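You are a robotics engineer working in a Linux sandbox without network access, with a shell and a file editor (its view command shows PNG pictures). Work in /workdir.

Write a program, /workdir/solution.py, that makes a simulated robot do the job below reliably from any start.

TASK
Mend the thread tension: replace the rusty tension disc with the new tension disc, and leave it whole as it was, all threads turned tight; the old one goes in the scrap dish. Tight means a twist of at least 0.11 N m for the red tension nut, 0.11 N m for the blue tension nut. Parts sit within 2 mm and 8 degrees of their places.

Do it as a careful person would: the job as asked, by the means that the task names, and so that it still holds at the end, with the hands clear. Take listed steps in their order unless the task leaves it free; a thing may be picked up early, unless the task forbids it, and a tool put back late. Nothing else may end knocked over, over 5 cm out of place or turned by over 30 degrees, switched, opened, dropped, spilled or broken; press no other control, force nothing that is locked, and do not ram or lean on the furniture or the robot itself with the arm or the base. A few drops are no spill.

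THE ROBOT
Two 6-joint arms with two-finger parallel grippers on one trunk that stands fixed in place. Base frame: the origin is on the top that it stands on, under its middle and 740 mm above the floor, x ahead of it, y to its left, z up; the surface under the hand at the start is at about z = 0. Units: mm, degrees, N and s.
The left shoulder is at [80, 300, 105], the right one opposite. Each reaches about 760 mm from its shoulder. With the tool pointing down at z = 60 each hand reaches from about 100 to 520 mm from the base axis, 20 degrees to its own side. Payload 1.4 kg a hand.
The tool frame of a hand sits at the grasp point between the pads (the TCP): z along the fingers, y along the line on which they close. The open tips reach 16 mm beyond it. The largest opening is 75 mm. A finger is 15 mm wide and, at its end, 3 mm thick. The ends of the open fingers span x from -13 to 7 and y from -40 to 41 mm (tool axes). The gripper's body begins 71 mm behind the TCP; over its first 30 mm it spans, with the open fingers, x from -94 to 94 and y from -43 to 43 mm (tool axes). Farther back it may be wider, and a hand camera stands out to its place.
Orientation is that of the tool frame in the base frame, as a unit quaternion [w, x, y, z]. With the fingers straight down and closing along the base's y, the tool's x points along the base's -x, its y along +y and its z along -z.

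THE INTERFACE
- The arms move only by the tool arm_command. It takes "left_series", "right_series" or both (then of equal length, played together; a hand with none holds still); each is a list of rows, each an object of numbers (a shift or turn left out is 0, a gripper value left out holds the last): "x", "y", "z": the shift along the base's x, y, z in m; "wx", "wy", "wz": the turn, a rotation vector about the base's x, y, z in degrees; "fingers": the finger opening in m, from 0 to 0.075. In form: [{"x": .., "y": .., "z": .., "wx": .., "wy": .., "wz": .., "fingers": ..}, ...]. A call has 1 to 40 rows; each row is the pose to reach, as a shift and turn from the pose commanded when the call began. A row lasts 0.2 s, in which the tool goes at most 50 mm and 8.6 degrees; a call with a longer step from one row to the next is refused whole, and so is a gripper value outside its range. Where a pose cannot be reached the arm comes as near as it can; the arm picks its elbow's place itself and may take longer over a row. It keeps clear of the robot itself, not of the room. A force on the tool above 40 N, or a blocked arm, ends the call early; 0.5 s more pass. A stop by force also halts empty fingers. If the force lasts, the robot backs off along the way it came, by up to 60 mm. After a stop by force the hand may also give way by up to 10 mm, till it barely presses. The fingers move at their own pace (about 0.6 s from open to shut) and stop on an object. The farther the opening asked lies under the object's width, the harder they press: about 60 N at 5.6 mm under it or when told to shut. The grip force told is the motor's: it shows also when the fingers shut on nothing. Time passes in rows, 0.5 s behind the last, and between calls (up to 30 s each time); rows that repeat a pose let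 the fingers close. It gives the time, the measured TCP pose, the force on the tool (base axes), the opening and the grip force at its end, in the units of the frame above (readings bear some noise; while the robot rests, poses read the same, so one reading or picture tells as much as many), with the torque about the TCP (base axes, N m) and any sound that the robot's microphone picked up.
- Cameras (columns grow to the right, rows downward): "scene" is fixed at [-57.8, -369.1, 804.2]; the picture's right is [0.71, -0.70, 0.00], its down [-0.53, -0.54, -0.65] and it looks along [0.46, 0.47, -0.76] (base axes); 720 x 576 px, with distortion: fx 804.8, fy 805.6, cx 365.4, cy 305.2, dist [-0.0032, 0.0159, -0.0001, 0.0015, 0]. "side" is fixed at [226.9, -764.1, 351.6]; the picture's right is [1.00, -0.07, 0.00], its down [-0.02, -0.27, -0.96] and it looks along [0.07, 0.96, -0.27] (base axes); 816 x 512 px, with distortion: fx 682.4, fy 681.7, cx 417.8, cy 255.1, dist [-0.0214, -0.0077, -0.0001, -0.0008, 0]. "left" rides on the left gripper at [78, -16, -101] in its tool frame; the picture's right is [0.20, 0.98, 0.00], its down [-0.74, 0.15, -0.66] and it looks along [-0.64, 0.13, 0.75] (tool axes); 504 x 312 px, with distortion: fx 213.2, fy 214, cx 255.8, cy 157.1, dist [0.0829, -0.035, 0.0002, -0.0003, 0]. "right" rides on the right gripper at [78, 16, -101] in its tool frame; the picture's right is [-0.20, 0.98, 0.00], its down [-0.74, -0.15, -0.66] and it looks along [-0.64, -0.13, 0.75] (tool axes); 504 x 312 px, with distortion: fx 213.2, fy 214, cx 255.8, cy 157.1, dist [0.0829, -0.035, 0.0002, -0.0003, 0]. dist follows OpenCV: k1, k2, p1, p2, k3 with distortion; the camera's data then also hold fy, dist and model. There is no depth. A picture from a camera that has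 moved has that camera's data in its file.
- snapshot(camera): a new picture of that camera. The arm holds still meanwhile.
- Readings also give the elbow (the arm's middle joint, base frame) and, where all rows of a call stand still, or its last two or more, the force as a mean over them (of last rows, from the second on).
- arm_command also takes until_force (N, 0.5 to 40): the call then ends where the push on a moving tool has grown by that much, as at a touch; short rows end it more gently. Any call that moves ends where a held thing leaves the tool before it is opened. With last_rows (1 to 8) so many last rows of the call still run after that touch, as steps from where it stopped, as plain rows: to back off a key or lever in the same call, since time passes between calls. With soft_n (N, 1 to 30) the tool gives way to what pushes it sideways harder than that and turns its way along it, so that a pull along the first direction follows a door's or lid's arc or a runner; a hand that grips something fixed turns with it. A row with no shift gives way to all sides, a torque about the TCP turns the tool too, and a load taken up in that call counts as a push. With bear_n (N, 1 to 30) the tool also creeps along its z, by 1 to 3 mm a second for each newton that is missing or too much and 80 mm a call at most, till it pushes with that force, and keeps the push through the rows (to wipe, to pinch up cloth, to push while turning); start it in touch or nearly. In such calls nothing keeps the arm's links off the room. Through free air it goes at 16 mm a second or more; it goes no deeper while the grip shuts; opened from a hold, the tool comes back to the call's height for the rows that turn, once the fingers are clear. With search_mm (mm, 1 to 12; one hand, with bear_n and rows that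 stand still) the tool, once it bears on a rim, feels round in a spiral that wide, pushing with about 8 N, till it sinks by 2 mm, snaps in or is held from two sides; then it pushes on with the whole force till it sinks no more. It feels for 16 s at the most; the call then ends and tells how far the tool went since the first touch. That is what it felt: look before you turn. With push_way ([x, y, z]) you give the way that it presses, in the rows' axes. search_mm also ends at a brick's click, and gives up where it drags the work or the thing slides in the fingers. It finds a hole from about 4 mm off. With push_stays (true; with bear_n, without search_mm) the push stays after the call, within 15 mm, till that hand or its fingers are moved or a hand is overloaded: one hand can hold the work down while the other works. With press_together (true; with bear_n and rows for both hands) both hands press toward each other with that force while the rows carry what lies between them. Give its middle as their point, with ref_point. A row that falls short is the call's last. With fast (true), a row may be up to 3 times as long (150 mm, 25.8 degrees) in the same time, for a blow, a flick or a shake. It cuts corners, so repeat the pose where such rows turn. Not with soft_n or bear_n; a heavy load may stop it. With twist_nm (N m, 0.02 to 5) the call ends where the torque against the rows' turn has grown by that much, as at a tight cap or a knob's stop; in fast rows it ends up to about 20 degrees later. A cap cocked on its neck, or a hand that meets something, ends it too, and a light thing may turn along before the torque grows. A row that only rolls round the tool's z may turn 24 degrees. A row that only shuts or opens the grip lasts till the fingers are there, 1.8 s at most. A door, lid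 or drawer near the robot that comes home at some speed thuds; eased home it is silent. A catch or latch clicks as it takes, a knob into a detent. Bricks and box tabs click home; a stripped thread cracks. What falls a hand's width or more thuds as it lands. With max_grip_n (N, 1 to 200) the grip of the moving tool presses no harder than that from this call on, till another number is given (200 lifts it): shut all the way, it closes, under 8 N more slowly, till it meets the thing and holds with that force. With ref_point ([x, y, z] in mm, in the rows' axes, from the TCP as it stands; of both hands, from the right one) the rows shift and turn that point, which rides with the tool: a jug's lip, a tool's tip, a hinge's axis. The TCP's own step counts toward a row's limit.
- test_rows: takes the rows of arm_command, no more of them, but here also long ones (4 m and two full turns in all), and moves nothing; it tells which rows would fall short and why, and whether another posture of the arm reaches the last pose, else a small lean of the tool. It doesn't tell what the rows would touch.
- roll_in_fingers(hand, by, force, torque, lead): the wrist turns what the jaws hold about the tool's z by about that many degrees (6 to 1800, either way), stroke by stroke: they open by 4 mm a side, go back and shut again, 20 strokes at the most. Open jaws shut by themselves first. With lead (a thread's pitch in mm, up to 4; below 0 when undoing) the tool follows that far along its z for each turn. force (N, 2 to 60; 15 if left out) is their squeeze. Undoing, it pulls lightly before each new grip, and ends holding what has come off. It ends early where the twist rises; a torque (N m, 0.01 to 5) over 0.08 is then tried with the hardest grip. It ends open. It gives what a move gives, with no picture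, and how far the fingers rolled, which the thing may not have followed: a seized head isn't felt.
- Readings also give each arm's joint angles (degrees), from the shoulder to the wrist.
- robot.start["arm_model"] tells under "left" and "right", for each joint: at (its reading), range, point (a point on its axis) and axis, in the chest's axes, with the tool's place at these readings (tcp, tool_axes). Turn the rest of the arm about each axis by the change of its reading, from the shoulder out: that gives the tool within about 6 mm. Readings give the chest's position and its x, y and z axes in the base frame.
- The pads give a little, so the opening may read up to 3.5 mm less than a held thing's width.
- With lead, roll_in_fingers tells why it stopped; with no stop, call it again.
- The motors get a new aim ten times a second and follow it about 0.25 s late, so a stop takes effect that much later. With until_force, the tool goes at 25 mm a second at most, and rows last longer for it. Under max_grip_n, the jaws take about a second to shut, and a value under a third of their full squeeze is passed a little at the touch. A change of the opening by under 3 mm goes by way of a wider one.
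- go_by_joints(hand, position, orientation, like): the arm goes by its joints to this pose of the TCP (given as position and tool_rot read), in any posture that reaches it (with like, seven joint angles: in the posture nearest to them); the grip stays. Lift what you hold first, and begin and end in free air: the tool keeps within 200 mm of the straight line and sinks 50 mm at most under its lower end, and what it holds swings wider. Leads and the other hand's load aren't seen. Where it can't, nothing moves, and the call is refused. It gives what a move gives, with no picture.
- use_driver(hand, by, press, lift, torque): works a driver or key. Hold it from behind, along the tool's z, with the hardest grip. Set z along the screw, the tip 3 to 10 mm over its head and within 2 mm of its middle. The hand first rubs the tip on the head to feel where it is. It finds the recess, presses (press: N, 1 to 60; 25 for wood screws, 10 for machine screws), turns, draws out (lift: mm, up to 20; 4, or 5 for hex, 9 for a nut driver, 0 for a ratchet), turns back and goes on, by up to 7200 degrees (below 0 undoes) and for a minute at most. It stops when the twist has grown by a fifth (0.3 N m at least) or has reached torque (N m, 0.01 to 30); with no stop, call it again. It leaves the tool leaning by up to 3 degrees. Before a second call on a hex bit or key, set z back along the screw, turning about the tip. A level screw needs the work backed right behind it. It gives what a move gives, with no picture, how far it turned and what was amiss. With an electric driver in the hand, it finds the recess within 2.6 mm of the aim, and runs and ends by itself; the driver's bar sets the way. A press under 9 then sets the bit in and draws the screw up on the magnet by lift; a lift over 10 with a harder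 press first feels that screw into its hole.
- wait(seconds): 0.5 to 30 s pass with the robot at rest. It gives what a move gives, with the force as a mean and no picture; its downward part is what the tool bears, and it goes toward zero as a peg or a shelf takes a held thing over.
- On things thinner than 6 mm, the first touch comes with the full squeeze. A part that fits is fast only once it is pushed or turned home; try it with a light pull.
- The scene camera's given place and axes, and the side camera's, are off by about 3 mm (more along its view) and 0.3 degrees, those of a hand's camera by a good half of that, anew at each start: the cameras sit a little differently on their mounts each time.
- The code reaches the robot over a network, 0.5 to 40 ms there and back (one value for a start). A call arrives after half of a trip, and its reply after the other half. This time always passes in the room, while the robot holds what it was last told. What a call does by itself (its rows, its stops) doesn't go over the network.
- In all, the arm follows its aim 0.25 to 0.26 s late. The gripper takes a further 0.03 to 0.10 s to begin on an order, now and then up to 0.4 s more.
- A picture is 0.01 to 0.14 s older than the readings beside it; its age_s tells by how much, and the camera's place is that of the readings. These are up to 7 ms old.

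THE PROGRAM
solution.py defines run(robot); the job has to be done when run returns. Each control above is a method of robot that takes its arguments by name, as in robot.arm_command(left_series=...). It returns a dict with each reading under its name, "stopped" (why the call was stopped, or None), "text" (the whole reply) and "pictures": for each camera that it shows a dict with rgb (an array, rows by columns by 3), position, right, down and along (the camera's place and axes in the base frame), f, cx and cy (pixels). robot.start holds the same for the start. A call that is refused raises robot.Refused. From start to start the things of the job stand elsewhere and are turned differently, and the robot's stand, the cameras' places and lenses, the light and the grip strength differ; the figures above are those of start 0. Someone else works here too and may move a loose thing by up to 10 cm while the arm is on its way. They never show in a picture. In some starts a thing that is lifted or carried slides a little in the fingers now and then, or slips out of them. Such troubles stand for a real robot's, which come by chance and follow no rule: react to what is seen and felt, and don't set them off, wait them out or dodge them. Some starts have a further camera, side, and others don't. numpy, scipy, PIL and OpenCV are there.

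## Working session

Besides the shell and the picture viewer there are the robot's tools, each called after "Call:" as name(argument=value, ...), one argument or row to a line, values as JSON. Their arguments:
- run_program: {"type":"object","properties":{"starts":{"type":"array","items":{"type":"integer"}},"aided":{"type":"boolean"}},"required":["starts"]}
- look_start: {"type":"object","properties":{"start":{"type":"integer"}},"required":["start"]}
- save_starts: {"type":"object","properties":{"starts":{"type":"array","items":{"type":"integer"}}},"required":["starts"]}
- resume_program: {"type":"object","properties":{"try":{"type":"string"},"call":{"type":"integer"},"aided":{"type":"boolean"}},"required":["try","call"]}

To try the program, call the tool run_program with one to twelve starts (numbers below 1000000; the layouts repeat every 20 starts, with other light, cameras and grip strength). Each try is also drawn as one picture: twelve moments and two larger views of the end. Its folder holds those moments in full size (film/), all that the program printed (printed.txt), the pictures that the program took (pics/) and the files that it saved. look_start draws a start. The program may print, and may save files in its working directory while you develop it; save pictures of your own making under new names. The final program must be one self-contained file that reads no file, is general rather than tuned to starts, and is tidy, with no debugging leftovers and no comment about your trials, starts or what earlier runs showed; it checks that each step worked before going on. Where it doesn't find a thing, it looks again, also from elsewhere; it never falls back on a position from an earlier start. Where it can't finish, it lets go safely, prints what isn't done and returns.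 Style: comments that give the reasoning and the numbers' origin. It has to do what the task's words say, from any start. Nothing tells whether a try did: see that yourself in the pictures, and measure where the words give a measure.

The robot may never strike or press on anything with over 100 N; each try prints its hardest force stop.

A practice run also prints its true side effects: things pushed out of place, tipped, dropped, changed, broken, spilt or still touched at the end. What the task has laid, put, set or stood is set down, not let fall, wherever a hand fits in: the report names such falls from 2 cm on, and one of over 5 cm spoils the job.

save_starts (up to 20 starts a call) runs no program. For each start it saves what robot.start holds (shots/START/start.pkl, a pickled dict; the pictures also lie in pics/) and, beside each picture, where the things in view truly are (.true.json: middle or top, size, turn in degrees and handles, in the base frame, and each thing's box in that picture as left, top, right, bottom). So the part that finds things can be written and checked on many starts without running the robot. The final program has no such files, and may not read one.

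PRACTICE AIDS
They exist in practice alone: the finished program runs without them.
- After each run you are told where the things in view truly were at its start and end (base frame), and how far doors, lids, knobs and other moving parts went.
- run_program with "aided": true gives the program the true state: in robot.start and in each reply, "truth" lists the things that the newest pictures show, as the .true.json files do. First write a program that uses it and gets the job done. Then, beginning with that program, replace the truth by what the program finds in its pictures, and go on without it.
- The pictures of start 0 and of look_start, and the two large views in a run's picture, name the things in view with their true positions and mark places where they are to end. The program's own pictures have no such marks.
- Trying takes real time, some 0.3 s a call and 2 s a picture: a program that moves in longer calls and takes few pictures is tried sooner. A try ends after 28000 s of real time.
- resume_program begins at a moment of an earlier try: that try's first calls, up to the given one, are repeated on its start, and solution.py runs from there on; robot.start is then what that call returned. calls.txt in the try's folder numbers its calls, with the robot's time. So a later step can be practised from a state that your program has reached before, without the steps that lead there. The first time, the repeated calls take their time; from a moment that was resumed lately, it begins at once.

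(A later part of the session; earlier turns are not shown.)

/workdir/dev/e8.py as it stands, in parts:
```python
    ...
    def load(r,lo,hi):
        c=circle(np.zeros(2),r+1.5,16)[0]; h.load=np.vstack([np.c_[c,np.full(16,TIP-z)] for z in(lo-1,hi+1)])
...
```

View /workdir/dev/s239.png

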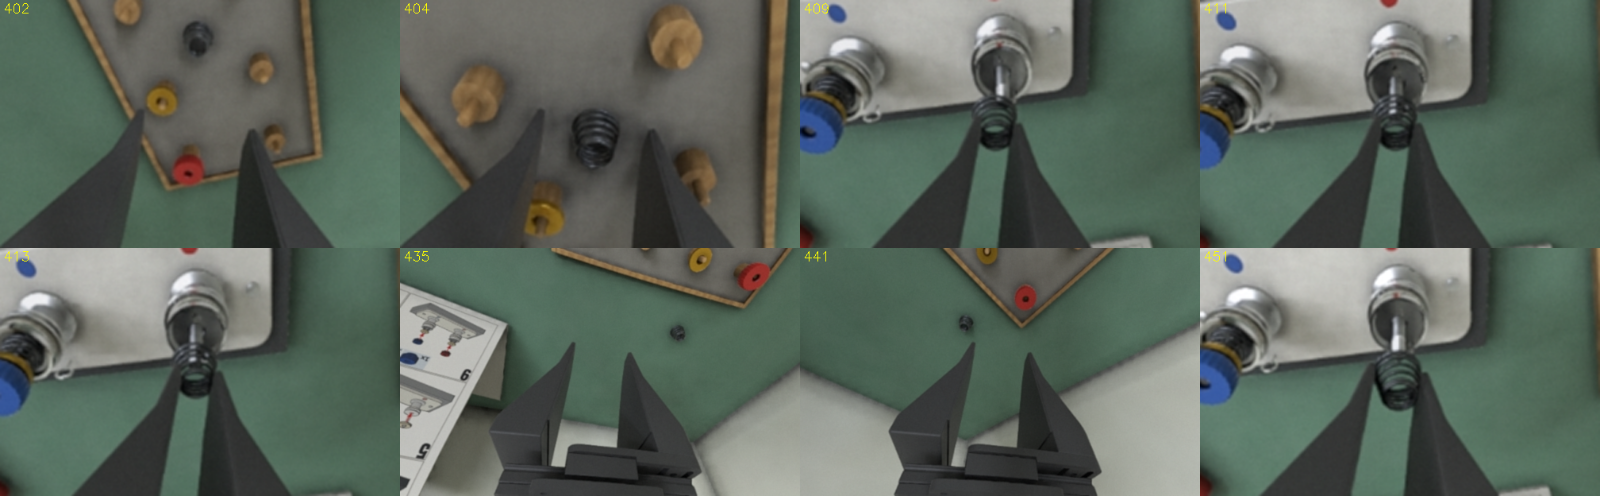

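Call:
run_program(
  starts=[359,379,399,300,301,302,303,304,305,306,307,308],
)

```text
start 359: the program ran to its end; ended at 695 s after 430 calls; force stops 0; side effects: none; picture: runs/047_start359/film.png
truly, at the start (base frame, mm): tension block middle [139.0, 92.0, 52.0], turned -104.0 degrees; felt pad middle [150.0, 136.0, 54.0], turned -104.0 degrees; tension disc middle [202.0, 289.0, 22.0], turned -88.0 degrees; tension disc middle [150.0, 136.0, 61.0], turned -104.0 degrees; felt pad middle [150.0, 136.0, 65.0], turned -104.0 degrees; spring cup middle [150.0, 136.0, 70.0], turned -104.0 degrees; cone spring middle [150.0, 136.0, 79.0], turned -104.0 degrees; stop washer middle [150.0, 136.0, 90.0], turned -104.0 degrees; felt pad middle [128.0, 48.0, 54.0], turned -104.0 degrees; tension disc middle [128.0, 48.0, 58.0], turned -104.0 degrees; tension disc middle [128.0, 48.0, 61.0], turned -104.0 degrees; felt pad middle [128.0, 48.0, 65.0], turned -104.0 degrees; spring cup middle [128.0, 48.0, 71.0], turned -104.0 degrees; cone spring middle [128.0, 48.0, 79.0], turned -104.0 degrees; stop washer middle [128.0, 48.0, 90.0], turned -104.0 degrees; red tension nut middle [150.0, 136.0, 100.0], turned -104.0 degrees
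truly, at the end (base frame, mm): tension block middle [139.0, 92.0, 52.0], turned -104.0 degrees; felt pad middle [150.0, 136.0, 54.0], turned -105.0 degrees; tension disc middle [150.0, 135.0, 58.0], turned -154.0 degrees; tension disc middle [150.0, 135.0, 61.0], turned -105.0 degrees; felt pad middle [150.0, 135.0, 65.0], turned -105.0 degrees; spring cup middle [150.0, 135.0, 71.0], turned -105.0 degrees; cone spring middle [150.0, 135.0, 79.0], turned -105.0 degrees; stop washer middle [150.0, 135.0, 90.0], turned -105.0 degrees; felt pad middle [128.0, 48.0, 54.0], turned -104.0 degrees; tension disc middle [128.0, 48.0, 58.0], turned -104.0 degrees; tension disc middle [128.0, 48.0, 61.0], turned -104.0 degrees; felt pad middle [128.0, 48.0, 65.0], turned -104.0 degrees; spring cup middle [128.0, 48.0, 71.0], turned -104.0 degrees; cone spring middle [128.0, 48.0, 79.0], turned -104.0 degrees; stop washer middle [128.0, 48.0, 90.0], turned -104.0 degrees; red tension nut middle [150.0, 136.0, 99.0], turned -143.0 degrees
Done.

start 379: the program ran to its end; ended at 704 s after 439 calls; force stops 0; side effects: none; picture: runs/047_start379/film.png
truly, at the start (base frame, mm): tension block middle [139.0, 92.0, 52.0], turned -104.0 degrees; tension disc middle [202.0, 289.0, 22.0], turned -88.0 degrees; tension disc middle [150.0, 136.0, 61.0], turned -104.0 degrees; felt pad middle [150.0, 136.0, 65.0], turned -104.0 degrees; spring cup middle [150.0, 136.0, 70.0], turned -104.0 degrees; cone spring middle [150.0, 136.0, 79.0], turned -104.0 degrees; stop washer middle [150.0, 136.0, 90.0], turned -104.0 degrees; felt pad middle [128.0, 48.0, 54.0], turned -104.0 degrees; tension disc middle [128.0, 48.0, 58.0], turned -104.0 degrees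; tension disc middle [128.0, 48.0, 61.0], turned -104.0 degrees; felt pad middle [128.0, 48.0, 65.0], turned -104.0 degrees; spring cup middle [128.0, 48.0, 71.0], turned -104.0 degrees; cone spring middle [128.0, 48.0, 79.0], turned -104.0 degrees; stop washer middle [128.0, 48.0, 90.0], turned -104.0 degrees; red tension nut middle [150.0, 136.0, 100.0], turned -104.0 degrees; blue tension nut middle [128.0, 48.0, 99.0], turned -104.0 degrees
truly, at the end (base frame, mm): tension block middle [139.0, 92.0, 52.0], turned -104.0 degrees; felt pad middle [150.0, 136.0, 54.0], turned -104.0 degrees; tension disc middle [150.0, 136.0, 58.0], turned -154.0 degrees; tension disc middle [150.0, 135.0, 61.0], turned -106.0 degrees; felt pad middle [150.0, 135.0, 65.0], turned -106.0 degrees; spring cup middle [149.0, 136.0, 71.0], turned -106.0 degrees; cone spring middle [149.0, 136.0, 79.0], turned -106.0 degrees; stop washer middle [150.0, 136.0, 90.0], turned -104.0 degrees; felt pad middle [128.0, 48.0, 54.0], turned -104.0 degrees; tension disc middle [128.0, 48.0, 58.0], turned -104.0 degrees; tension disc middle [128.0, 48.0, 61.0], turned -104.0 degrees; felt pad middle [128.0, 48.0, 65.0], turned -104.0 degrees; spring cup middle [128.0, 48.0, 71.0], turned -104.0 degrees; cone spring middle [128.0, 48.0, 79.0], turned -104.0 degrees; stop washer middle [128.0, 48.0, 90.0], turned -104.0 degrees; red tension nut middle [150.0, 136.0, 99.0], turned -146.0 degrees
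Done.

start 399: the program ran to its end; ended at 707 s after 442 calls; force stops 0; side effects: none; picture: runs/047_start399/film.png
truly, at the start (base frame, mm): tension block middle [139.0, 92.0, 52.0], turned -104.0 degrees; tension disc middle [202.0, 289.0, 22.0], turned -88.0 degrees; tension disc middle [150.0, 136.0, 61.0], turned -104.0 degrees; felt pad middle [150.0, 136.0, 65.0], turned -104.0 degrees; spring cup middle [150.0, 136.0, 70.0], turned -104.0 degrees; cone spring middle [150.0, 136.0, 79.0], turned -104.0 degrees; stop washer middle [150.0, 136.0, 90.0], turned -104.0 degrees; felt pad middle [128.0, 48.0, 54.0], turned -104.0 degrees; tension disc middle [128.0, 48.0, 58.0], turned -104.0 degrees; tension disc middle [128.0, 48.0, 61.0], turned -104.0 degrees; felt pad middle [128.0, 48.0, 65.0], turned -104.0 degrees; spring cup middle [128.0, 48.0, 71.0], turned -104.0 degrees; cone spring middle [128.0, 48.0, 79.0], turned -104.0 degrees; stop washer middle [128.0, 48.0, 90.0], turned -104.0 degrees; red tension nut middle [150.0, 136.0, 100.0], turned -104.0 degrees; blue tension nut middle [128.0, 48.0, 99.0], turned -104.0 degrees
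truly, at the end (base frame, mm): tension block middle [139.0, 92.0, 52.0], turned -104.0 degrees; tension disc middle [150.0, 136.0, 58.0], turned -155.0 degrees; tension disc middle [150.0, 136.0, 61.0], turned -105.0 degrees; felt pad middle [150.0, 136.0, 65.0], turned -104.0 degrees; spring cup middle [150.0, 135.0, 71.0], turned -105.0 degrees; cone spring middle [150.0, 136.0, 79.0], turned -105.0 degrees; stop washer middle [150.0, 135.0, 90.0], turned -106.0 degrees; felt pad middle [128.0, 48.0, 54.0], turned -104.0 degrees; tension disc middle [128.0, 48.0, 58.0], turned -104.0 degrees; tension disc middle [128.0, 48.0, 61.0], turned -104.0 degrees; felt pad middle [128.0, 48.0, 65.0], turned -104.0 degrees; spring cup middle [128.0, 48.0, 71.0], turned -104.0 degrees; cone spring middle [128.0, 48.0, 79.0], turned -104.0 degrees; stop washer middle [128.0, 48.0, 90.0], turned -104.0 degrees; red tension nut middle [150.0, 136.0, 99.0], turned -139.0 degrees; blue tension nut middle [128.0, 48.0, 99.0], turned -131.0 degrees
Done.

start 300: the program ran to its end; ended at 782 s after 518 calls; force stops 0; side effects: none; picture: runs/047_start300/film.png
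truly, at the start (base frame, mm): tension block middle [340.0, 38.0, 52.0], turned -90.0 degrees; tension disc middle [287.0, 213.0, 22.0], turned -90.0 degrees; tension disc middle [341.0, 83.0, 61.0], turned -90.0 degrees; felt pad middle [341.0, 83.0, 65.0], turned -90.0 degrees; spring cup middle [341.0, 83.0, 70.0], turned -90.0 degrees; cone spring middle [341.0, 83.0, 79.0], turned -90.0 degrees; stop washer middle [341.0, 83.0, 90.0], turned -90.0 degrees; tension disc middle [340.0, -7.0, 58.0], turned -90.0 degrees; tension disc middle [340.0, -7.0, 61.0], turned -90.0 degrees; felt pad middle [340.0, -7.0, 65.0], turned -90.0 degrees; spring cup middle [340.0, -7.0, 71.0], turned -90.0 degrees; cone spring middle [340.0, -7.0, 79.0], turned -90.0 degrees; stop washer middle [340.0, -7.0, 90.0], turned -90.0 degrees; red tension nut middle [341.0, 83.0, 100.0], turned -90.0 degrees; blue tension nut middle [340.0, -7.0, 99.0], turned -90.0 degrees; rusty tension disc middle [341.0, 83.0, 58.0], turned -90.0 degrees
truly, at the end (base frame, mm): tension block middle [340.0, 38.0, 52.0], turned -90.0 degrees; tension disc middle [341.0, 83.0, 58.0], turned -110.0 degrees; tension disc middle [340.0, 83.0, 61.0], turned -93.0 degrees; felt pad middle [341.0, 83.0, 65.0], turned -93.0 degrees; spring cup middle [341.0, 83.0, 71.0], turned -92.0 degrees; cone spring middle [341.0, 83.0, 79.0], turned -92.0 degrees; stop washer middle [341.0, 83.0, 90.0], turned -92.0 degrees; tension disc middle [340.0, -7.0, 58.0], turned -90.0 degrees; tension disc middle [340.0, -7.0, 61.0], turned -90.0 degrees; felt pad middle [340.0, -7.0, 65.0], turned -90.0 degrees; spring cup middle [340.0, -7.0, 71.0], turned -90.0 degrees; cone spring middle [340.0, -7.0, 79.0],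 turned -91.0 degrees; stop washer middle [340.0, -7.0, 90.0], turned -91.0 degrees; red tension nut middle [341.0, 83.0, 99.0], turned -135.0 degrees; blue tension nut middle [340.0, -7.0, 99.0], turned -125.0 degrees; rusty tension disc middle [327.0, -146.0, 6.0], turned -31.0 degrees
Done.

start 301: the program ran to its end; ended at 762 s after 496 calls; force stops 0; side effects: none; picture: runs/047_start301/film.png
truly, at the start (base frame, mm): tension block middle [241.0, -49.0, 52.0], turned -73.0 degrees; tension disc middle [225.0, 142.0, 22.0], turned -87.0 degrees; tension disc middle [227.0, -6.0, 61.0], turned -73.0 degrees; felt pad middle [227.0, -6.0, 65.0], turned -73.0 degrees; spring cup middle [227.0, -6.0, 70.0], turned -73.0 degrees; cone spring middle [227.0, -6.0, 79.0], turned -73.0 degrees; stop washer middle [227.0, -6.0, 90.0], turned -73.0 degrees; tension disc middle [254.0, -92.0, 58.0], turned -73.0 degrees; tension disc middle [254.0, -92.0, 61.0], turned -73.0 degrees; felt pad middle [254.0, -92.0, 65.0], turned -73.0 degrees; spring cup middle [254.0, -92.0, 71.0], turned -73.0 degrees; cone spring middle [254.0, -92.0, 79.0], turned -73.0 degrees; stop washer middle [254.0, -92.0, 90.0], turned -73.0 degrees; red tension nut middle [227.0, -6.0, 100.0], turned -73.0 degrees; blue tension nut middle [254.0, -92.0, 99.0], turned -73.0 degrees; rusty tension disc middle [227.0, -6.0, 58.0], turned -73.0 degrees
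truly, at the end (base frame, mm): tension block middle [241.0, -49.0, 52.0], turned -73.0 degrees; tension disc middle [227.0, -6.0, 58.0], turned -93.0 degrees; tension disc middle [227.0, -5.0, 61.0], turned -74.0 degrees; felt pad middle [227.0, -5.0, 65.0], turned -74.0 degrees; spring cup middle [227.0, -6.0, 71.0], turned -74.0 degrees; cone spring middle [227.0, -6.0, 79.0], turned -75.0 degrees; stop washer middle [227.0, -5.0, 90.0], turned -74.0 degrees; tension disc middle [254.0, -92.0, 58.0], turned -73.0 degrees; tension disc middle [254.0, -92.0, 61.0], turned -73.0 degrees; felt pad middle [254.0, -92.0, 65.0], turned -73.0 degrees; spring cup middle [254.0, -92.0, 71.0], turned -73.0 degrees; cone spring middle [254.0, -92.0, 79.0], turned -73.0 degrees; stop washer middle [254.0, -92.0, 90.0], turned -73.0 degrees; red tension nut middle [227.0, -6.0, 99.0], turned -82.0 degrees; blue tension nut middle [254.0, -92.0, 99.0], turned -101.0 degrees; rusty tension disc middle [286.0, -256.0, 6.0], turned -42.0 degrees
Done.

start 302: the program ran to its end; ended at 690 s after 450 calls; force stops 0; side effects: none; picture: runs/047_start302/film.png
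truly, at the start (base frame, mm): tension block middle [297.0, 101.0, 52.0], turned -87.0 degrees; felt pad middle [294.0, 146.0, 54.0], turned -87.0 degrees; tension disc middle [296.0, 282.0, 22.0], turned -87.0 degrees; tension disc middle [294.0, 146.0, 61.0], turned -87.0 degrees; felt pad middle [294.0, 146.0, 65.0], turned -87.0 degrees; spring cup middle [294.0, 146.0, 70.0], turned -87.0 degrees; cone spring middle [294.0, 146.0, 79.0], turned -87.0 degrees; stop washer middle [294.0, 146.0, 90.0], turned -87.0 degrees; felt pad middle [300.0, 57.0, 54.0], turned -87.0 degrees; tension disc middle [300.0, 57.0, 58.0], turned -87.0 degrees; tension disc middle [300.0, 57.0, 61.0], turned -87.0 degrees; felt pad middle [300.0, 57.0, 65.0], turned -87.0 degrees; spring cup middle [300.0, 57.0, 71.0], turned -87.0 degrees; cone spring middle [300.0, 57.0, 79.0], turned -87.0 degrees; stop washer middle [300.0, 57.0, 90.0], turned -87.0 degrees; red tension nut middle [294.0, 146.0, 100.0], turned -87.0 degrees
truly, at the end (base frame, mm): tension block middle [297.0, 101.0, 52.0], turned -87.0 degrees; felt pad middle [295.0, 147.0, 54.0], turned -87.0 degrees; tension disc middle [294.0, 146.0, 58.0], turned -107.0 degrees; tension disc middle [295.0, 146.0, 61.0], turned -88.0 degrees; felt pad middle [294.0, 147.0, 65.0], turned -89.0 degrees; spring cup middle [295.0, 146.0, 71.0], turned -88.0 degrees; cone spring middle [295.0, 146.0, 79.0], turned -88.0 degrees; stop washer middle [294.0, 147.0, 90.0], turned -88.0 degrees; felt pad middle [300.0, 57.0, 54.0], turned -87.0 degrees; tension disc middle [300.0, 57.0, 58.0], turned -87.0 degrees; tension disc middle [300.0, 57.0, 61.0], turned -87.0 degrees; felt pad middle [300.0, 57.0, 65.0], turned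 -87.0 degrees; spring cup middle [300.0, 57.0, 71.0], turned -87.0 degrees; cone spring middle [300.0, 57.0, 79.0], turned -87.0 degrees; stop washer middle [300.0, 57.0, 90.0], turned -87.0 degrees; red tension nut middle [294.0, 146.0, 99.0], turned -137.0 degrees
Done.

start 303: the program ran to its end; ended at 662 s after 411 calls; force stops 0; side effects: none; picture: runs/047_start303/film.png
truly, at the start (base frame, mm): tension block middle [125.0, 37.0, 52.0], turned -86.0 degrees; felt pad middle [121.0, 81.0, 54.0], turned -86.0 degrees; tension disc middle [164.0, 219.0, 22.0], turned -95.0 degrees; tension disc middle [121.0, 81.0, 61.0], turned -86.0 degrees; felt pad middle [121.0, 81.0, 65.0], turned -86.0 degrees; spring cup middle [121.0, 81.0, 70.0], turned -86.0 degrees; cone spring middle [121.0, 81.0, 79.0], turned -86.0 degrees; stop washer middle [121.0, 81.0, 90.0], turned -86.0 degrees; felt pad middle [128.0, -8.0, 54.0], turned -86.0 degrees; tension disc middle [128.0, -8.0, 58.0], turned -86.0 degrees; tension disc middle [128.0, -8.0, 61.0], turned -86.0 degrees; felt pad middle [128.0, -8.0, 65.0], turned -86.0 degrees; spring cup middle [128.0, -8.0, 71.0], turned -86.0 degrees; cone spring middle [128.0, -8.0, 79.0], turned -86.0 degrees; stop washer middle [128.0, -8.0, 90.0], turned -86.0 degrees; red tension nut middle [121.0, 81.0, 100.0], turned -86.0 degrees
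truly, at the end (base frame, mm): tension block middle [125.0, 37.0, 52.0], turned -86.0 degrees; felt pad middle [121.0, 82.0, 54.0], turned -86.0 degrees; tension disc middle [122.0, 81.0, 58.0], turned -110.0 degrees; tension disc middle [122.0, 82.0, 61.0], turned -87.0 degrees; felt pad middle [121.0, 81.0, 65.0], turned -88.0 degrees; spring cup middle [122.0, 82.0, 71.0], turned -88.0 degrees; cone spring middle [121.0, 81.0, 79.0], turned -87.0 degrees; stop washer middle [122.0, 82.0, 90.0], turned -86.0 degrees; felt pad middle [128.0, -8.0, 54.0], turned -86.0 degrees; tension disc middle [128.0, -8.0, 58.0], turned -86.0 degrees; tension disc middle [128.0, -8.0, 61.0], turned -86.0 degrees; felt pad middle [128.0, -8.0, 65.0], turned -86.0 degrees; spring cup middle [128.0, -8.0, 71.0], turned -86.0 degrees; cone spring middle [128.0, -8.0, 79.0], turned -86.0 degrees; stop washer middle [128.0, -8.0, 90.0], turned -86.0 degrees; red tension nut middle [121.0, 82.0, 99.0], turned -89.0 degrees
Done.

start 304: the program ran to its end; ended at 748 s after 489 calls; force stops 0; side effects: none; picture: runs/047_start304/film.png
truly, at the start (base frame, mm): tension block middle [142.0, 84.0, 52.0], turned -86.0 degrees; felt pad middle [139.0, 129.0, 54.0], turned -86.0 degrees; tension disc middle [175.0, 266.0, 22.0], turned -85.0 degrees; tension disc middle [139.0, 129.0, 61.0], turned -86.0 degrees; felt pad middle [139.0, 129.0, 65.0], turned -86.0 degrees; spring cup middle [139.0, 129.0, 70.0], turned -86.0 degrees; cone spring middle [139.0, 129.0, 79.0], turned -86.0 degrees; stop washer middle [139.0, 129.0, 90.0], turned -86.0 degrees; felt pad middle [145.0, 39.0, 54.0], turned -86.0 degrees; tension disc middle [145.0, 39.0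, 58.0], turned -86.0 degrees; tension disc middle [145.0, 39.0, 61.0], turned -86.0 degrees; felt pad middle [145.0, 39.0, 65.0], turned -86.0 degrees; spring cup middle [145.0, 39.0, 71.0], turned -86.0 degrees; cone spring middle [145.0, 39.0, 79.0], turned -86.0 degrees; stop washer middle [145.0, 39.0, 90.0], turned -86.0 degrees; red tension nut middle [139.0, 129.0, 100.0], turned -86.0 degrees
truly, at the end (base frame, mm): tension block middle [142.0, 84.0, 52.0], turned -86.0 degrees; felt pad middle [139.0, 130.0, 54.0], turned -86.0 degrees; tension disc middle [139.0, 129.0, 58.0], turned -124.0 degrees; tension disc middle [138.0, 129.0, 61.0], turned -88.0 degrees; felt pad middle [138.0, 129.0, 65.0], turned -88.0 degrees; spring cup middle [138.0, 129.0, 71.0], turned -88.0 degrees; cone spring middle [139.0, 129.0, 79.0], turned -88.0 degrees; stop washer middle [138.0, 130.0, 90.0], turned -88.0 degrees; felt pad middle [145.0, 40.0, 54.0], turned -86.0 degrees; tension disc middle [145.0, 40.0, 58.0], turned -86.0 degrees; tension disc middle [145.0, 40.0, 61.0], turned -86.0 degrees; felt pad middle [145.0, 40.0, 65.0], turned -86.0 degrees; spring cup middle [145.0, 40.0, 71.0], turned -86.0 degrees; cone spring middle [145.0, 40.0, 79.0], turned -86.0 degrees; stop washer middle [145.0, 40.0, 90.0], turned -86.0 degrees; red tension nut middle [139.0, 129.0, 99.0], turned -97.0 degrees
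Done.

start 305: the program ran to its end; ended at 692 s after 445 calls; force stops 0; side effects: none; picture: runs/047_start305/film.png
truly, at the start (base frame, mm): tension block middle [240.0, 91.0, 52.0], turned -78.0 degrees; tension disc middle [225.0, 246.0, 22.0], turned -86.0 degrees; tension disc middle [230.0, 135.0, 61.0], turned -78.0 degrees; felt pad middle [230.0, 135.0, 65.0], turned -78.0 degrees; spring cup middle [230.0, 135.0, 70.0], turned -78.0 degrees; cone spring middle [230.0, 135.0, 79.0], turned -78.0 degrees; stop washer middle [230.0, 135.0, 90.0], turned -78.0 degrees; tension disc middle [250.0, 47.0, 58.0], turned -78.0 degrees; tension disc middle [250.0, 47.0, 61.0], turned -78.0 degrees; felt pad middle [250.0, 47.0, 65.0], turned -78.0 degrees; spring cup middle [250.0, 47.0, 71.0], turned -78.0 degrees; cone spring middle [250.0, 47.0, 79.0], turned -78.0 degrees; stop washer middle [250.0, 47.0, 90.0], turned -78.0 degrees; red tension nut middle [230.0, 135.0, 100.0], turned -78.0 degrees; blue tension nut middle [250.0, 47.0, 99.0], turned -78.0 degrees; rusty tension disc middle [230.0, 135.0, 58.0], turned -78.0 degrees
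truly, at the end (base frame, mm): tension block middle [240.0, 91.0, 52.0], turned -78.0 degrees; felt pad middle [230.0, 135.0, 54.0], turned -78.0 degrees; tension disc middle [231.0, 136.0, 58.0], turned -116.0 degrees; tension disc middle [230.0, 135.0, 61.0], turned -85.0 degrees; felt pad middle [230.0, 135.0, 65.0], turned -79.0 degrees; spring cup middle [230.0, 135.0, 71.0], turned -79.0 degrees; cone spring middle [230.0, 136.0, 79.0], turned -79.0 degrees; stop washer middle [230.0, 135.0, 90.0], turned -79.0 degrees; tension disc middle [250.0, 48.0, 58.0], turned -78.0 degrees; tension disc middle [250.0, 48.0, 61.0], turned -78.0 degrees; felt pad middle [250.0, 48.0, 65.0], turned -78.0 degrees; spring cup middle [250.0, 48.0, 71.0], turned -78.0 degrees; cone spring middle [250.0, 48.0, 79.0], turned -78.0 degrees; stop washer middle [250.0, 48.0, 90.0], turned -78.0 degrees; red tension nut middle [230.0, 135.0, 99.0], turned -103.0 degrees; blue tension nut middle [250.0, 48.0, 99.0], turned -105.0 degrees
Done.

start 306: the program ran to its end; ended at 691 s after 452 calls; force stops 0; side effects: none; picture: runs/047_start306/film.png
truly, at the start (base frame, mm): tension block middle [300.0, 97.0, 52.0], turned -85.0 degrees; tension disc middle [228.0, 266.0, 22.0], turned -85.0 degrees; tension disc middle [295.0, 142.0, 61.0], turned -85.0 degrees; felt pad middle [295.0, 142.0, 65.0], turned -85.0 degrees; spring cup middle [295.0, 142.0, 70.0], turned -85.0 degrees; cone spring middle [295.0, 142.0, 79.0], turned -85.0 degrees; stop washer middle [295.0, 142.0, 90.0], turned -85.0 degrees; tension disc middle [304.0, 53.0, 58.0], turned -85.0 degrees; tension disc middle [304.0, 53.0, 61.0], turned -85.0 degrees; spring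 cup middle [304.0, 53.0, 71.0], turned -85.0 degrees; cone spring middle [304.0, 53.0, 79.0], turned -85.0 degrees; stop washer middle [304.0, 53.0, 90.0], turned -85.0 degrees; red tension nut middle [295.0, 142.0, 100.0], turned -85.0 degrees; blue tension nut middle [304.0, 53.0, 99.0], turned -85.0 degrees; rusty tension disc middle [295.0, 142.0, 58.0], turned -85.0 degrees; scrap dish top [273.0, -153.0, 4.0], turned -96.0 degrees
truly, at the end (base frame, mm): tension block middle [300.0, 97.0, 52.0], turned -85.0 degrees; tension disc middle [295.0, 142.0, 58.0], turned -124.0 degrees; tension disc middle [295.0, 142.0, 61.0], turned -88.0 degrees; felt pad middle [296.0, 142.0, 65.0], turned -87.0 degrees; spring cup middle [296.0, 142.0, 71.0], turned -87.0 degrees; cone spring middle [295.0, 142.0, 79.0], turned -86.0 degrees; stop washer middle [296.0, 142.0, 90.0], turned -86.0 degrees; tension disc middle [304.0, 53.0, 58.0], turned -85.0 degrees; tension disc middle [304.0, 53.0, 61.0], turned -85.0 degrees; felt pad middle [304.0, 53.0, 65.0], turned -85.0 degrees; spring cup middle [304.0, 53.0, 71.0], turned -85.0 degrees; cone spring middle [304.0, 53.0, 79.0], turned -85.0 degrees; stop washer middle [304.0, 53.0, 90.0], turned -85.0 degrees; red tension nut middle [295.0, 142.0, 99.0], turned -132.0 degrees; blue tension nut middle [304.0, 53.0, 99.0], turned -114.0 degrees; rusty tension disc middle [272.0, -152.0, 6.0], turned -38.0 degrees
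Done.

start 307: the program ran to its end; ended at 748 s after 485 calls; force stops 0; side effects: none; picture: runs/047_start307/film.png
truly, at the start (base frame, mm): tension block middle [217.0, 121.0, 52.0], turned -93.0 degrees; felt pad middle [220.0, 166.0, 54.0], turned -93.0 degrees; tension disc middle [267.0, 281.0, 22.0], turned -87.0 degrees; tension disc middle [220.0, 166.0, 61.0], turned -93.0 degrees; felt pad middle [220.0, 166.0, 65.0], turned -93.0 degrees; spring cup middle [220.0, 166.0, 70.0], turned -93.0 degrees; cone spring middle [220.0, 166.0, 79.0], turned -93.0 degrees; stop washer middle [220.0, 166.0, 90.0], turned -93.0 degrees; felt pad middle [215.0, 76.0, 54.0], turned -93.0 degrees; tension disc middle [215.0, 76.0, 58.0], turned -93.0 degrees; tension disc middle [215.0, 76.0, 61.0], turned -93.0 degrees; felt pad middle [215.0, 76.0, 65.0], turned -93.0 degrees; spring cup middle [215.0, 76.0, 71.0], turned -93.0 degrees; cone spring middle [215.0, 76.0, 79.0], turned -93.0 degrees; stop washer middle [215.0, 76.0, 90.0], turned -93.0 degrees; red tension nut middle [220.0, 166.0, 100.0], turned -93.0 degrees
truly, at the end (base frame, mm): tension block middle [217.0, 121.0, 52.0], turned -93.0 degrees; felt pad middle [220.0, 166.0, 54.0], turned -94.0 degrees; tension disc middle [220.0, 166.0, 58.0], turned -114.0 degrees; tension disc middle [220.0, 166.0, 61.0], turned -95.0 degrees; felt pad middle [220.0, 166.0, 65.0], turned -95.0 degrees; spring cup middle [220.0, 166.0, 71.0], turned -94.0 degrees; cone spring middle [219.0, 166.0, 79.0], turned 172.0 degrees; stop washer middle [220.0, 166.0, 90.0], turned -94.0 degrees; felt pad middle [215.0, 76.0, 54.0], turned -93.0 degrees; tension disc middle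 [215.0, 76.0, 58.0], turned -93.0 degrees; tension disc middle [215.0, 76.0, 61.0], turned -93.0 degrees; felt pad middle [215.0, 76.0, 65.0], turned -93.0 degrees; spring cup middle [215.0, 76.0, 71.0], turned -93.0 degrees; cone spring middle [215.0, 76.0, 79.0], turned -93.0 degrees; stop washer middle [215.0, 76.0, 90.0], turned -94.0 degrees; red tension nut middle [220.0, 166.0, 99.0], turned -140.0 degrees
With the spring: the spring is not where it should be.
Done.

start 308: the program ran to its end; ended at 707 s after 449 calls; force stops 0; side effects: none; picture: runs/047_start308/film.png
truly, at the start (base frame, mm): tension block middle [180.0, 104.0, 52.0], turned -96.0 degrees; felt pad middle [185.0, 149.0, 54.0], turned -96.0 degrees; tension disc middle [241.0, 288.0, 22.0], turned -92.0 degrees; tension disc middle [185.0, 149.0, 61.0], turned -96.0 degrees; felt pad middle [185.0, 149.0, 65.0], turned -96.0 degrees; spring cup middle [185.0, 149.0, 70.0], turned -96.0 degrees; cone spring middle [185.0, 149.0, 79.0], turned -96.0 degrees; stop washer middle [185.0, 149.0, 90.0], turned -96.0 degrees; felt pad middle [176.0, 59.0, 54.0], turned -96.0 degrees; tension disc middle [176.0, 59.0, 58.0], turned -96.0 degrees; tension disc middle [176.0, 59.0, 61.0], turned -96.0 degrees; felt pad middle [176.0, 59.0, 65.0], turned -96.0 degrees; spring cup middle [176.0, 59.0, 71.0], turned -96.0 degrees; cone spring middle [176.0, 59.0, 79.0], turned -96.0 degrees; stop washer middle [176.0, 59.0, 90.0], turned -96.0 degrees; red tension nut middle [185.0, 149.0, 100.0], turned -96.0 degrees
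truly, at the end (base frame, mm): tension block middle [180.0, 104.0, 52.0], turned -96.0 degrees; felt pad middle [185.0, 149.0, 54.0], turned -96.0 degrees; tension disc middle [185.0, 148.0, 58.0], turned -151.0 degrees; tension disc middle [184.0, 149.0, 61.0], turned -97.0 degrees; felt pad middle [185.0, 149.0, 65.0], turned -96.0 degrees; spring cup middle [185.0, 149.0, 71.0], turned -98.0 degrees; cone spring middle [185.0, 149.0, 79.0], turned -98.0 degrees; stop washer middle [185.0, 148.0, 90.0], turned -97.0 degrees; felt pad middle [176.0, 59.0, 54.0], turned -96.0 degrees; tension disc middle [176.0, 59.0, 58.0], turned -96.0 degrees; tension disc middle [176.0, 59.0, 61.0], turned -96.0 degrees; felt pad middle [176.0, 59.0, 65.0], turned -96.0 degrees; spring cup middle [176.0, 59.0, 71.0], turned -96.0 degrees; cone spring middle [176.0, 59.0, 79.0], turned -96.0 degrees; stop washer middle [176.0, 59.0, 90.0], turned -96.0 degrees; red tension nut middle [185.0, 149.0, 99.0], turned -144.0 degrees
Done.
```

```bash
cd /workdir && cmp solution.py runs/047_start307/solution.py && echo "solution.py is the one run in 047" && cp solution.py dev/solution_047.py && rm -rf dev/src_047 && cp -r src dev/src_047
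cat > dev/dishmont.py <<'E'
import sys,glob,json,numpy as np,cv2,os
run=sys.argv[1]
tiles=[]
for d in sorted(glob.glob('runs/%s_start*'%run)):
    fs=sorted(glob.glob(d+'/pics/*_left.json'))
    n=len(fs); best=None
    for f in fs[int(n*.3):int(n*.7)]:
        a=cv2.imread(f[:-5]+'.png').astype(float); b,g,r=np.moveaxis(a+5,-1,0)
        if ((r>1.7*g)&(r>1.7*b))[:150,150:400].sum()>5000: best=f
    a=cv2.resize(cv2.imread(best[:-5]+'.png'),None,fx=.7,fy=.7,interpolation=cv2.INTER_AREA)
    cv2.putText(a,d[-3:]+' '+os.path.basename(best)[:3],(4,16),0,.55,(0,255,255),1)
    tiles.append(a)
while len(tiles)%4: tiles.append(tiles[0]*0)
cv2.imwrite('dev/dish_%s.png'%run,np.vstack([np.hstack(tiles[i:i+4]) for i in range(0,len(tiles),4)]))
E
python3 dev/dishmont.py 047
python3 - <<'E'
import glob,json,numpy as np,os
for f in sorted(glob.glob('/workdir/runs/047_start307/pics/*_left.json')):
    p=json.load(open(f))['position']
    if p[2]<130 or p[2]>265: print(os.path.basename(f)[:3],np.round(p).astype(int).tolist(),end='|')
E
```

```text
solution.py is the one run in 047
003 [250, 284, 265]|006 [156, 198, 268]|011 [139, 309, 278]|013 [282, 354, 282]|016 [223, 136, 281]|018 [111, 236, 279]|330 [218, 354, 124]|337 [217, 354, 124]|345 [218, 353, 124]|347 [217, 353, 124]|354 [219, 354, 124]|356 [217, 354, 124]|363 [139, 309, 280]|365 [281, 354, 282]|367 [223, 136, 281]|369 [110, 235, 280]|
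```

View /workdir/dev/dish_047.png

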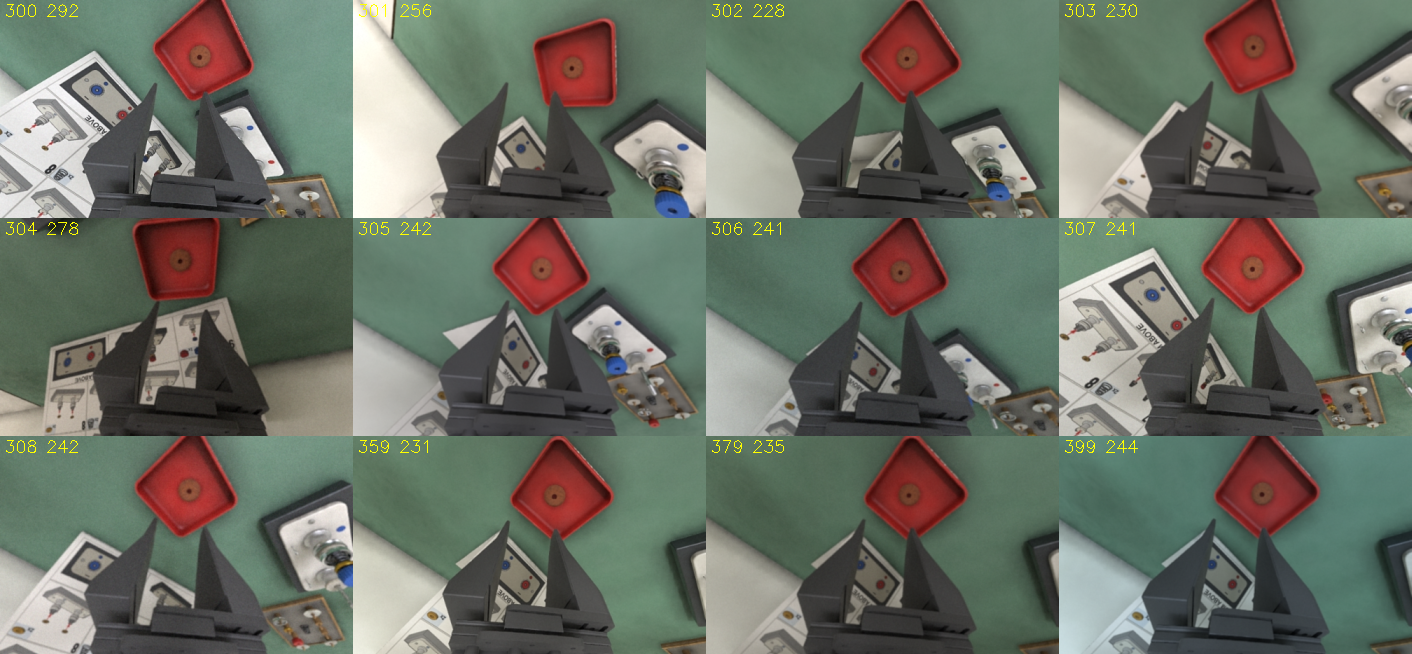

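```bash
cd /workdir && python3 - <<'E'
import glob,json,cv2,numpy as np,os
fs=sorted(glob.glob('runs/047_start307/pics/*_left.png'))
num=lambda f:int(os.path.basename(f)[:3])
before=[f for f in fs if num(f)<330]
pick=[f for f in fs if 255<=num(f)<=262][:1]+[f for f in before if json.load(open(f[:-4]+'.json'))['position'][1]>300][-4::2]+[before[-1]]+[f for f in fs if num(f) in (330,356,365)]+[[f for f in fs if num(f)>369][1]]
t=[]
for f in pick[:8]:
    a=cv2.resize(cv2.imread(f),(400,248),interpolation=cv2.INTER_AREA); cv2.putText(a,str(num(f)),(4,16),0,.55,(0,255,255),1); t.append(a)
while len(t)<8: t.append(t[0]*0)
cv2.imwrite('dev/s307.png',np.vstack([np.hstack(t[:4]),np.hstack(t[4:])]))
t=[]
for d in sorted(glob.glob('runs/047_start*')):
    a=cv2.resize(cv2.imread(sorted(glob.glob(d+'/pics/*_left.png'))[-1]),None,fx=.7,fy=.7,interpolation=cv2.INTER_AREA)
    cv2.putText(a,d[-3:],(4,16),0,.55,(0,255,255),1); t.append(a)
cv2.imwrite('dev/ends_047.png',np.vstack([np.hstack(t[i:i+4]) for i in range(0,12,4)]))
E
grep -n -i -E "open\(|truth|pickle|imwrite|np\.save|start [0-9]|layout|TODO|debug" solution.py; grep -n "print(" solution.py; wc -l solution.py
```

```text
1512:                print("With the %s: %s." % (part.name, lost))
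1521:                print("With the %s: %s." % (part.name, trouble))
1583:        print("Stopped: %s." % trouble)
1584:    print("Not done: %s." % "; ".join(name for name, _ in steps) if steps else "Done.")
1584 solution.py
```

View /workdir/dev/s307.png

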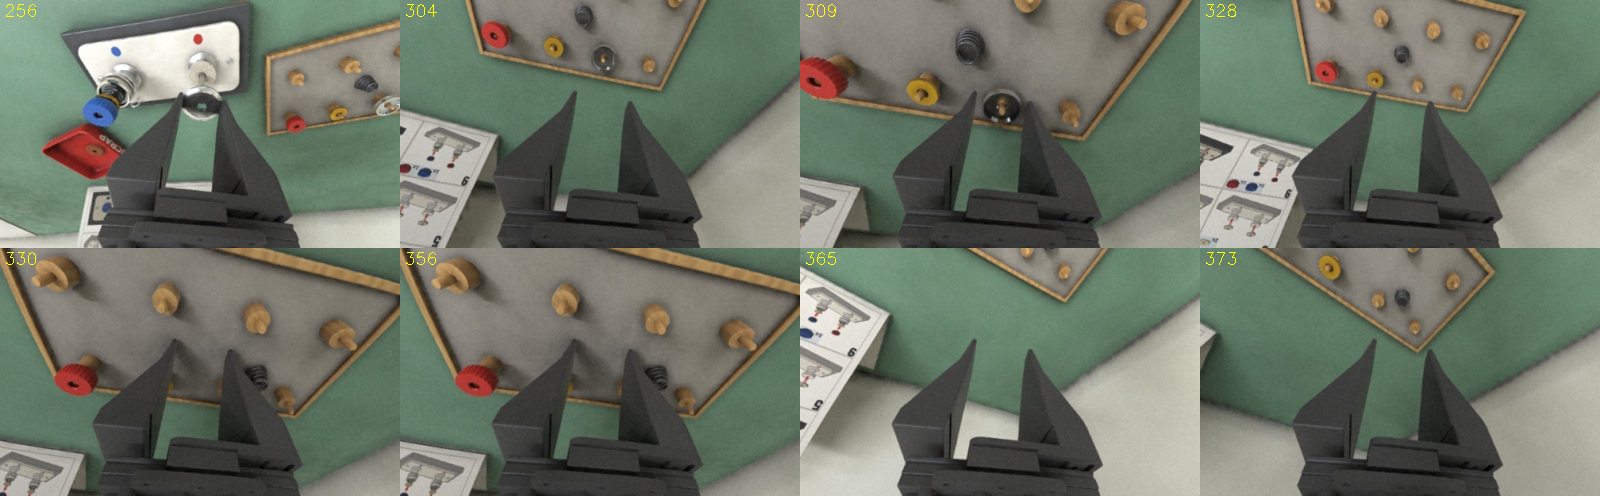

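View /workdir/dev/ends_047.png

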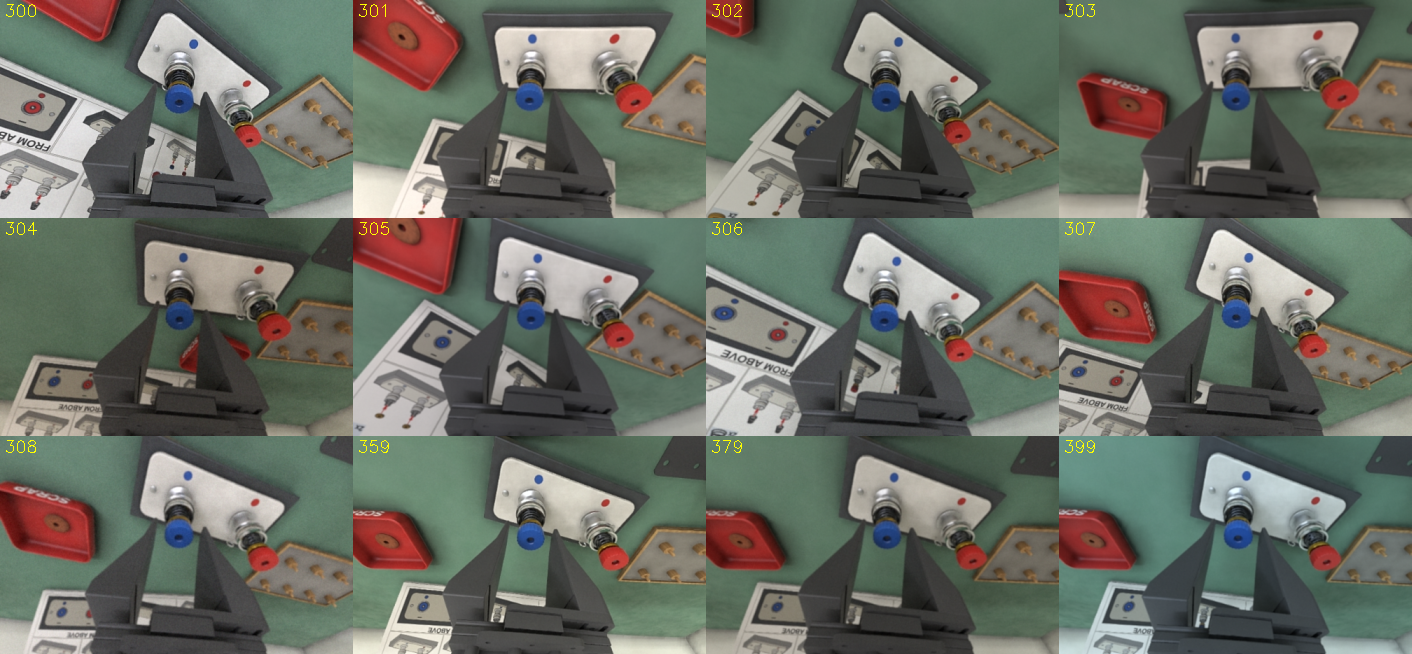

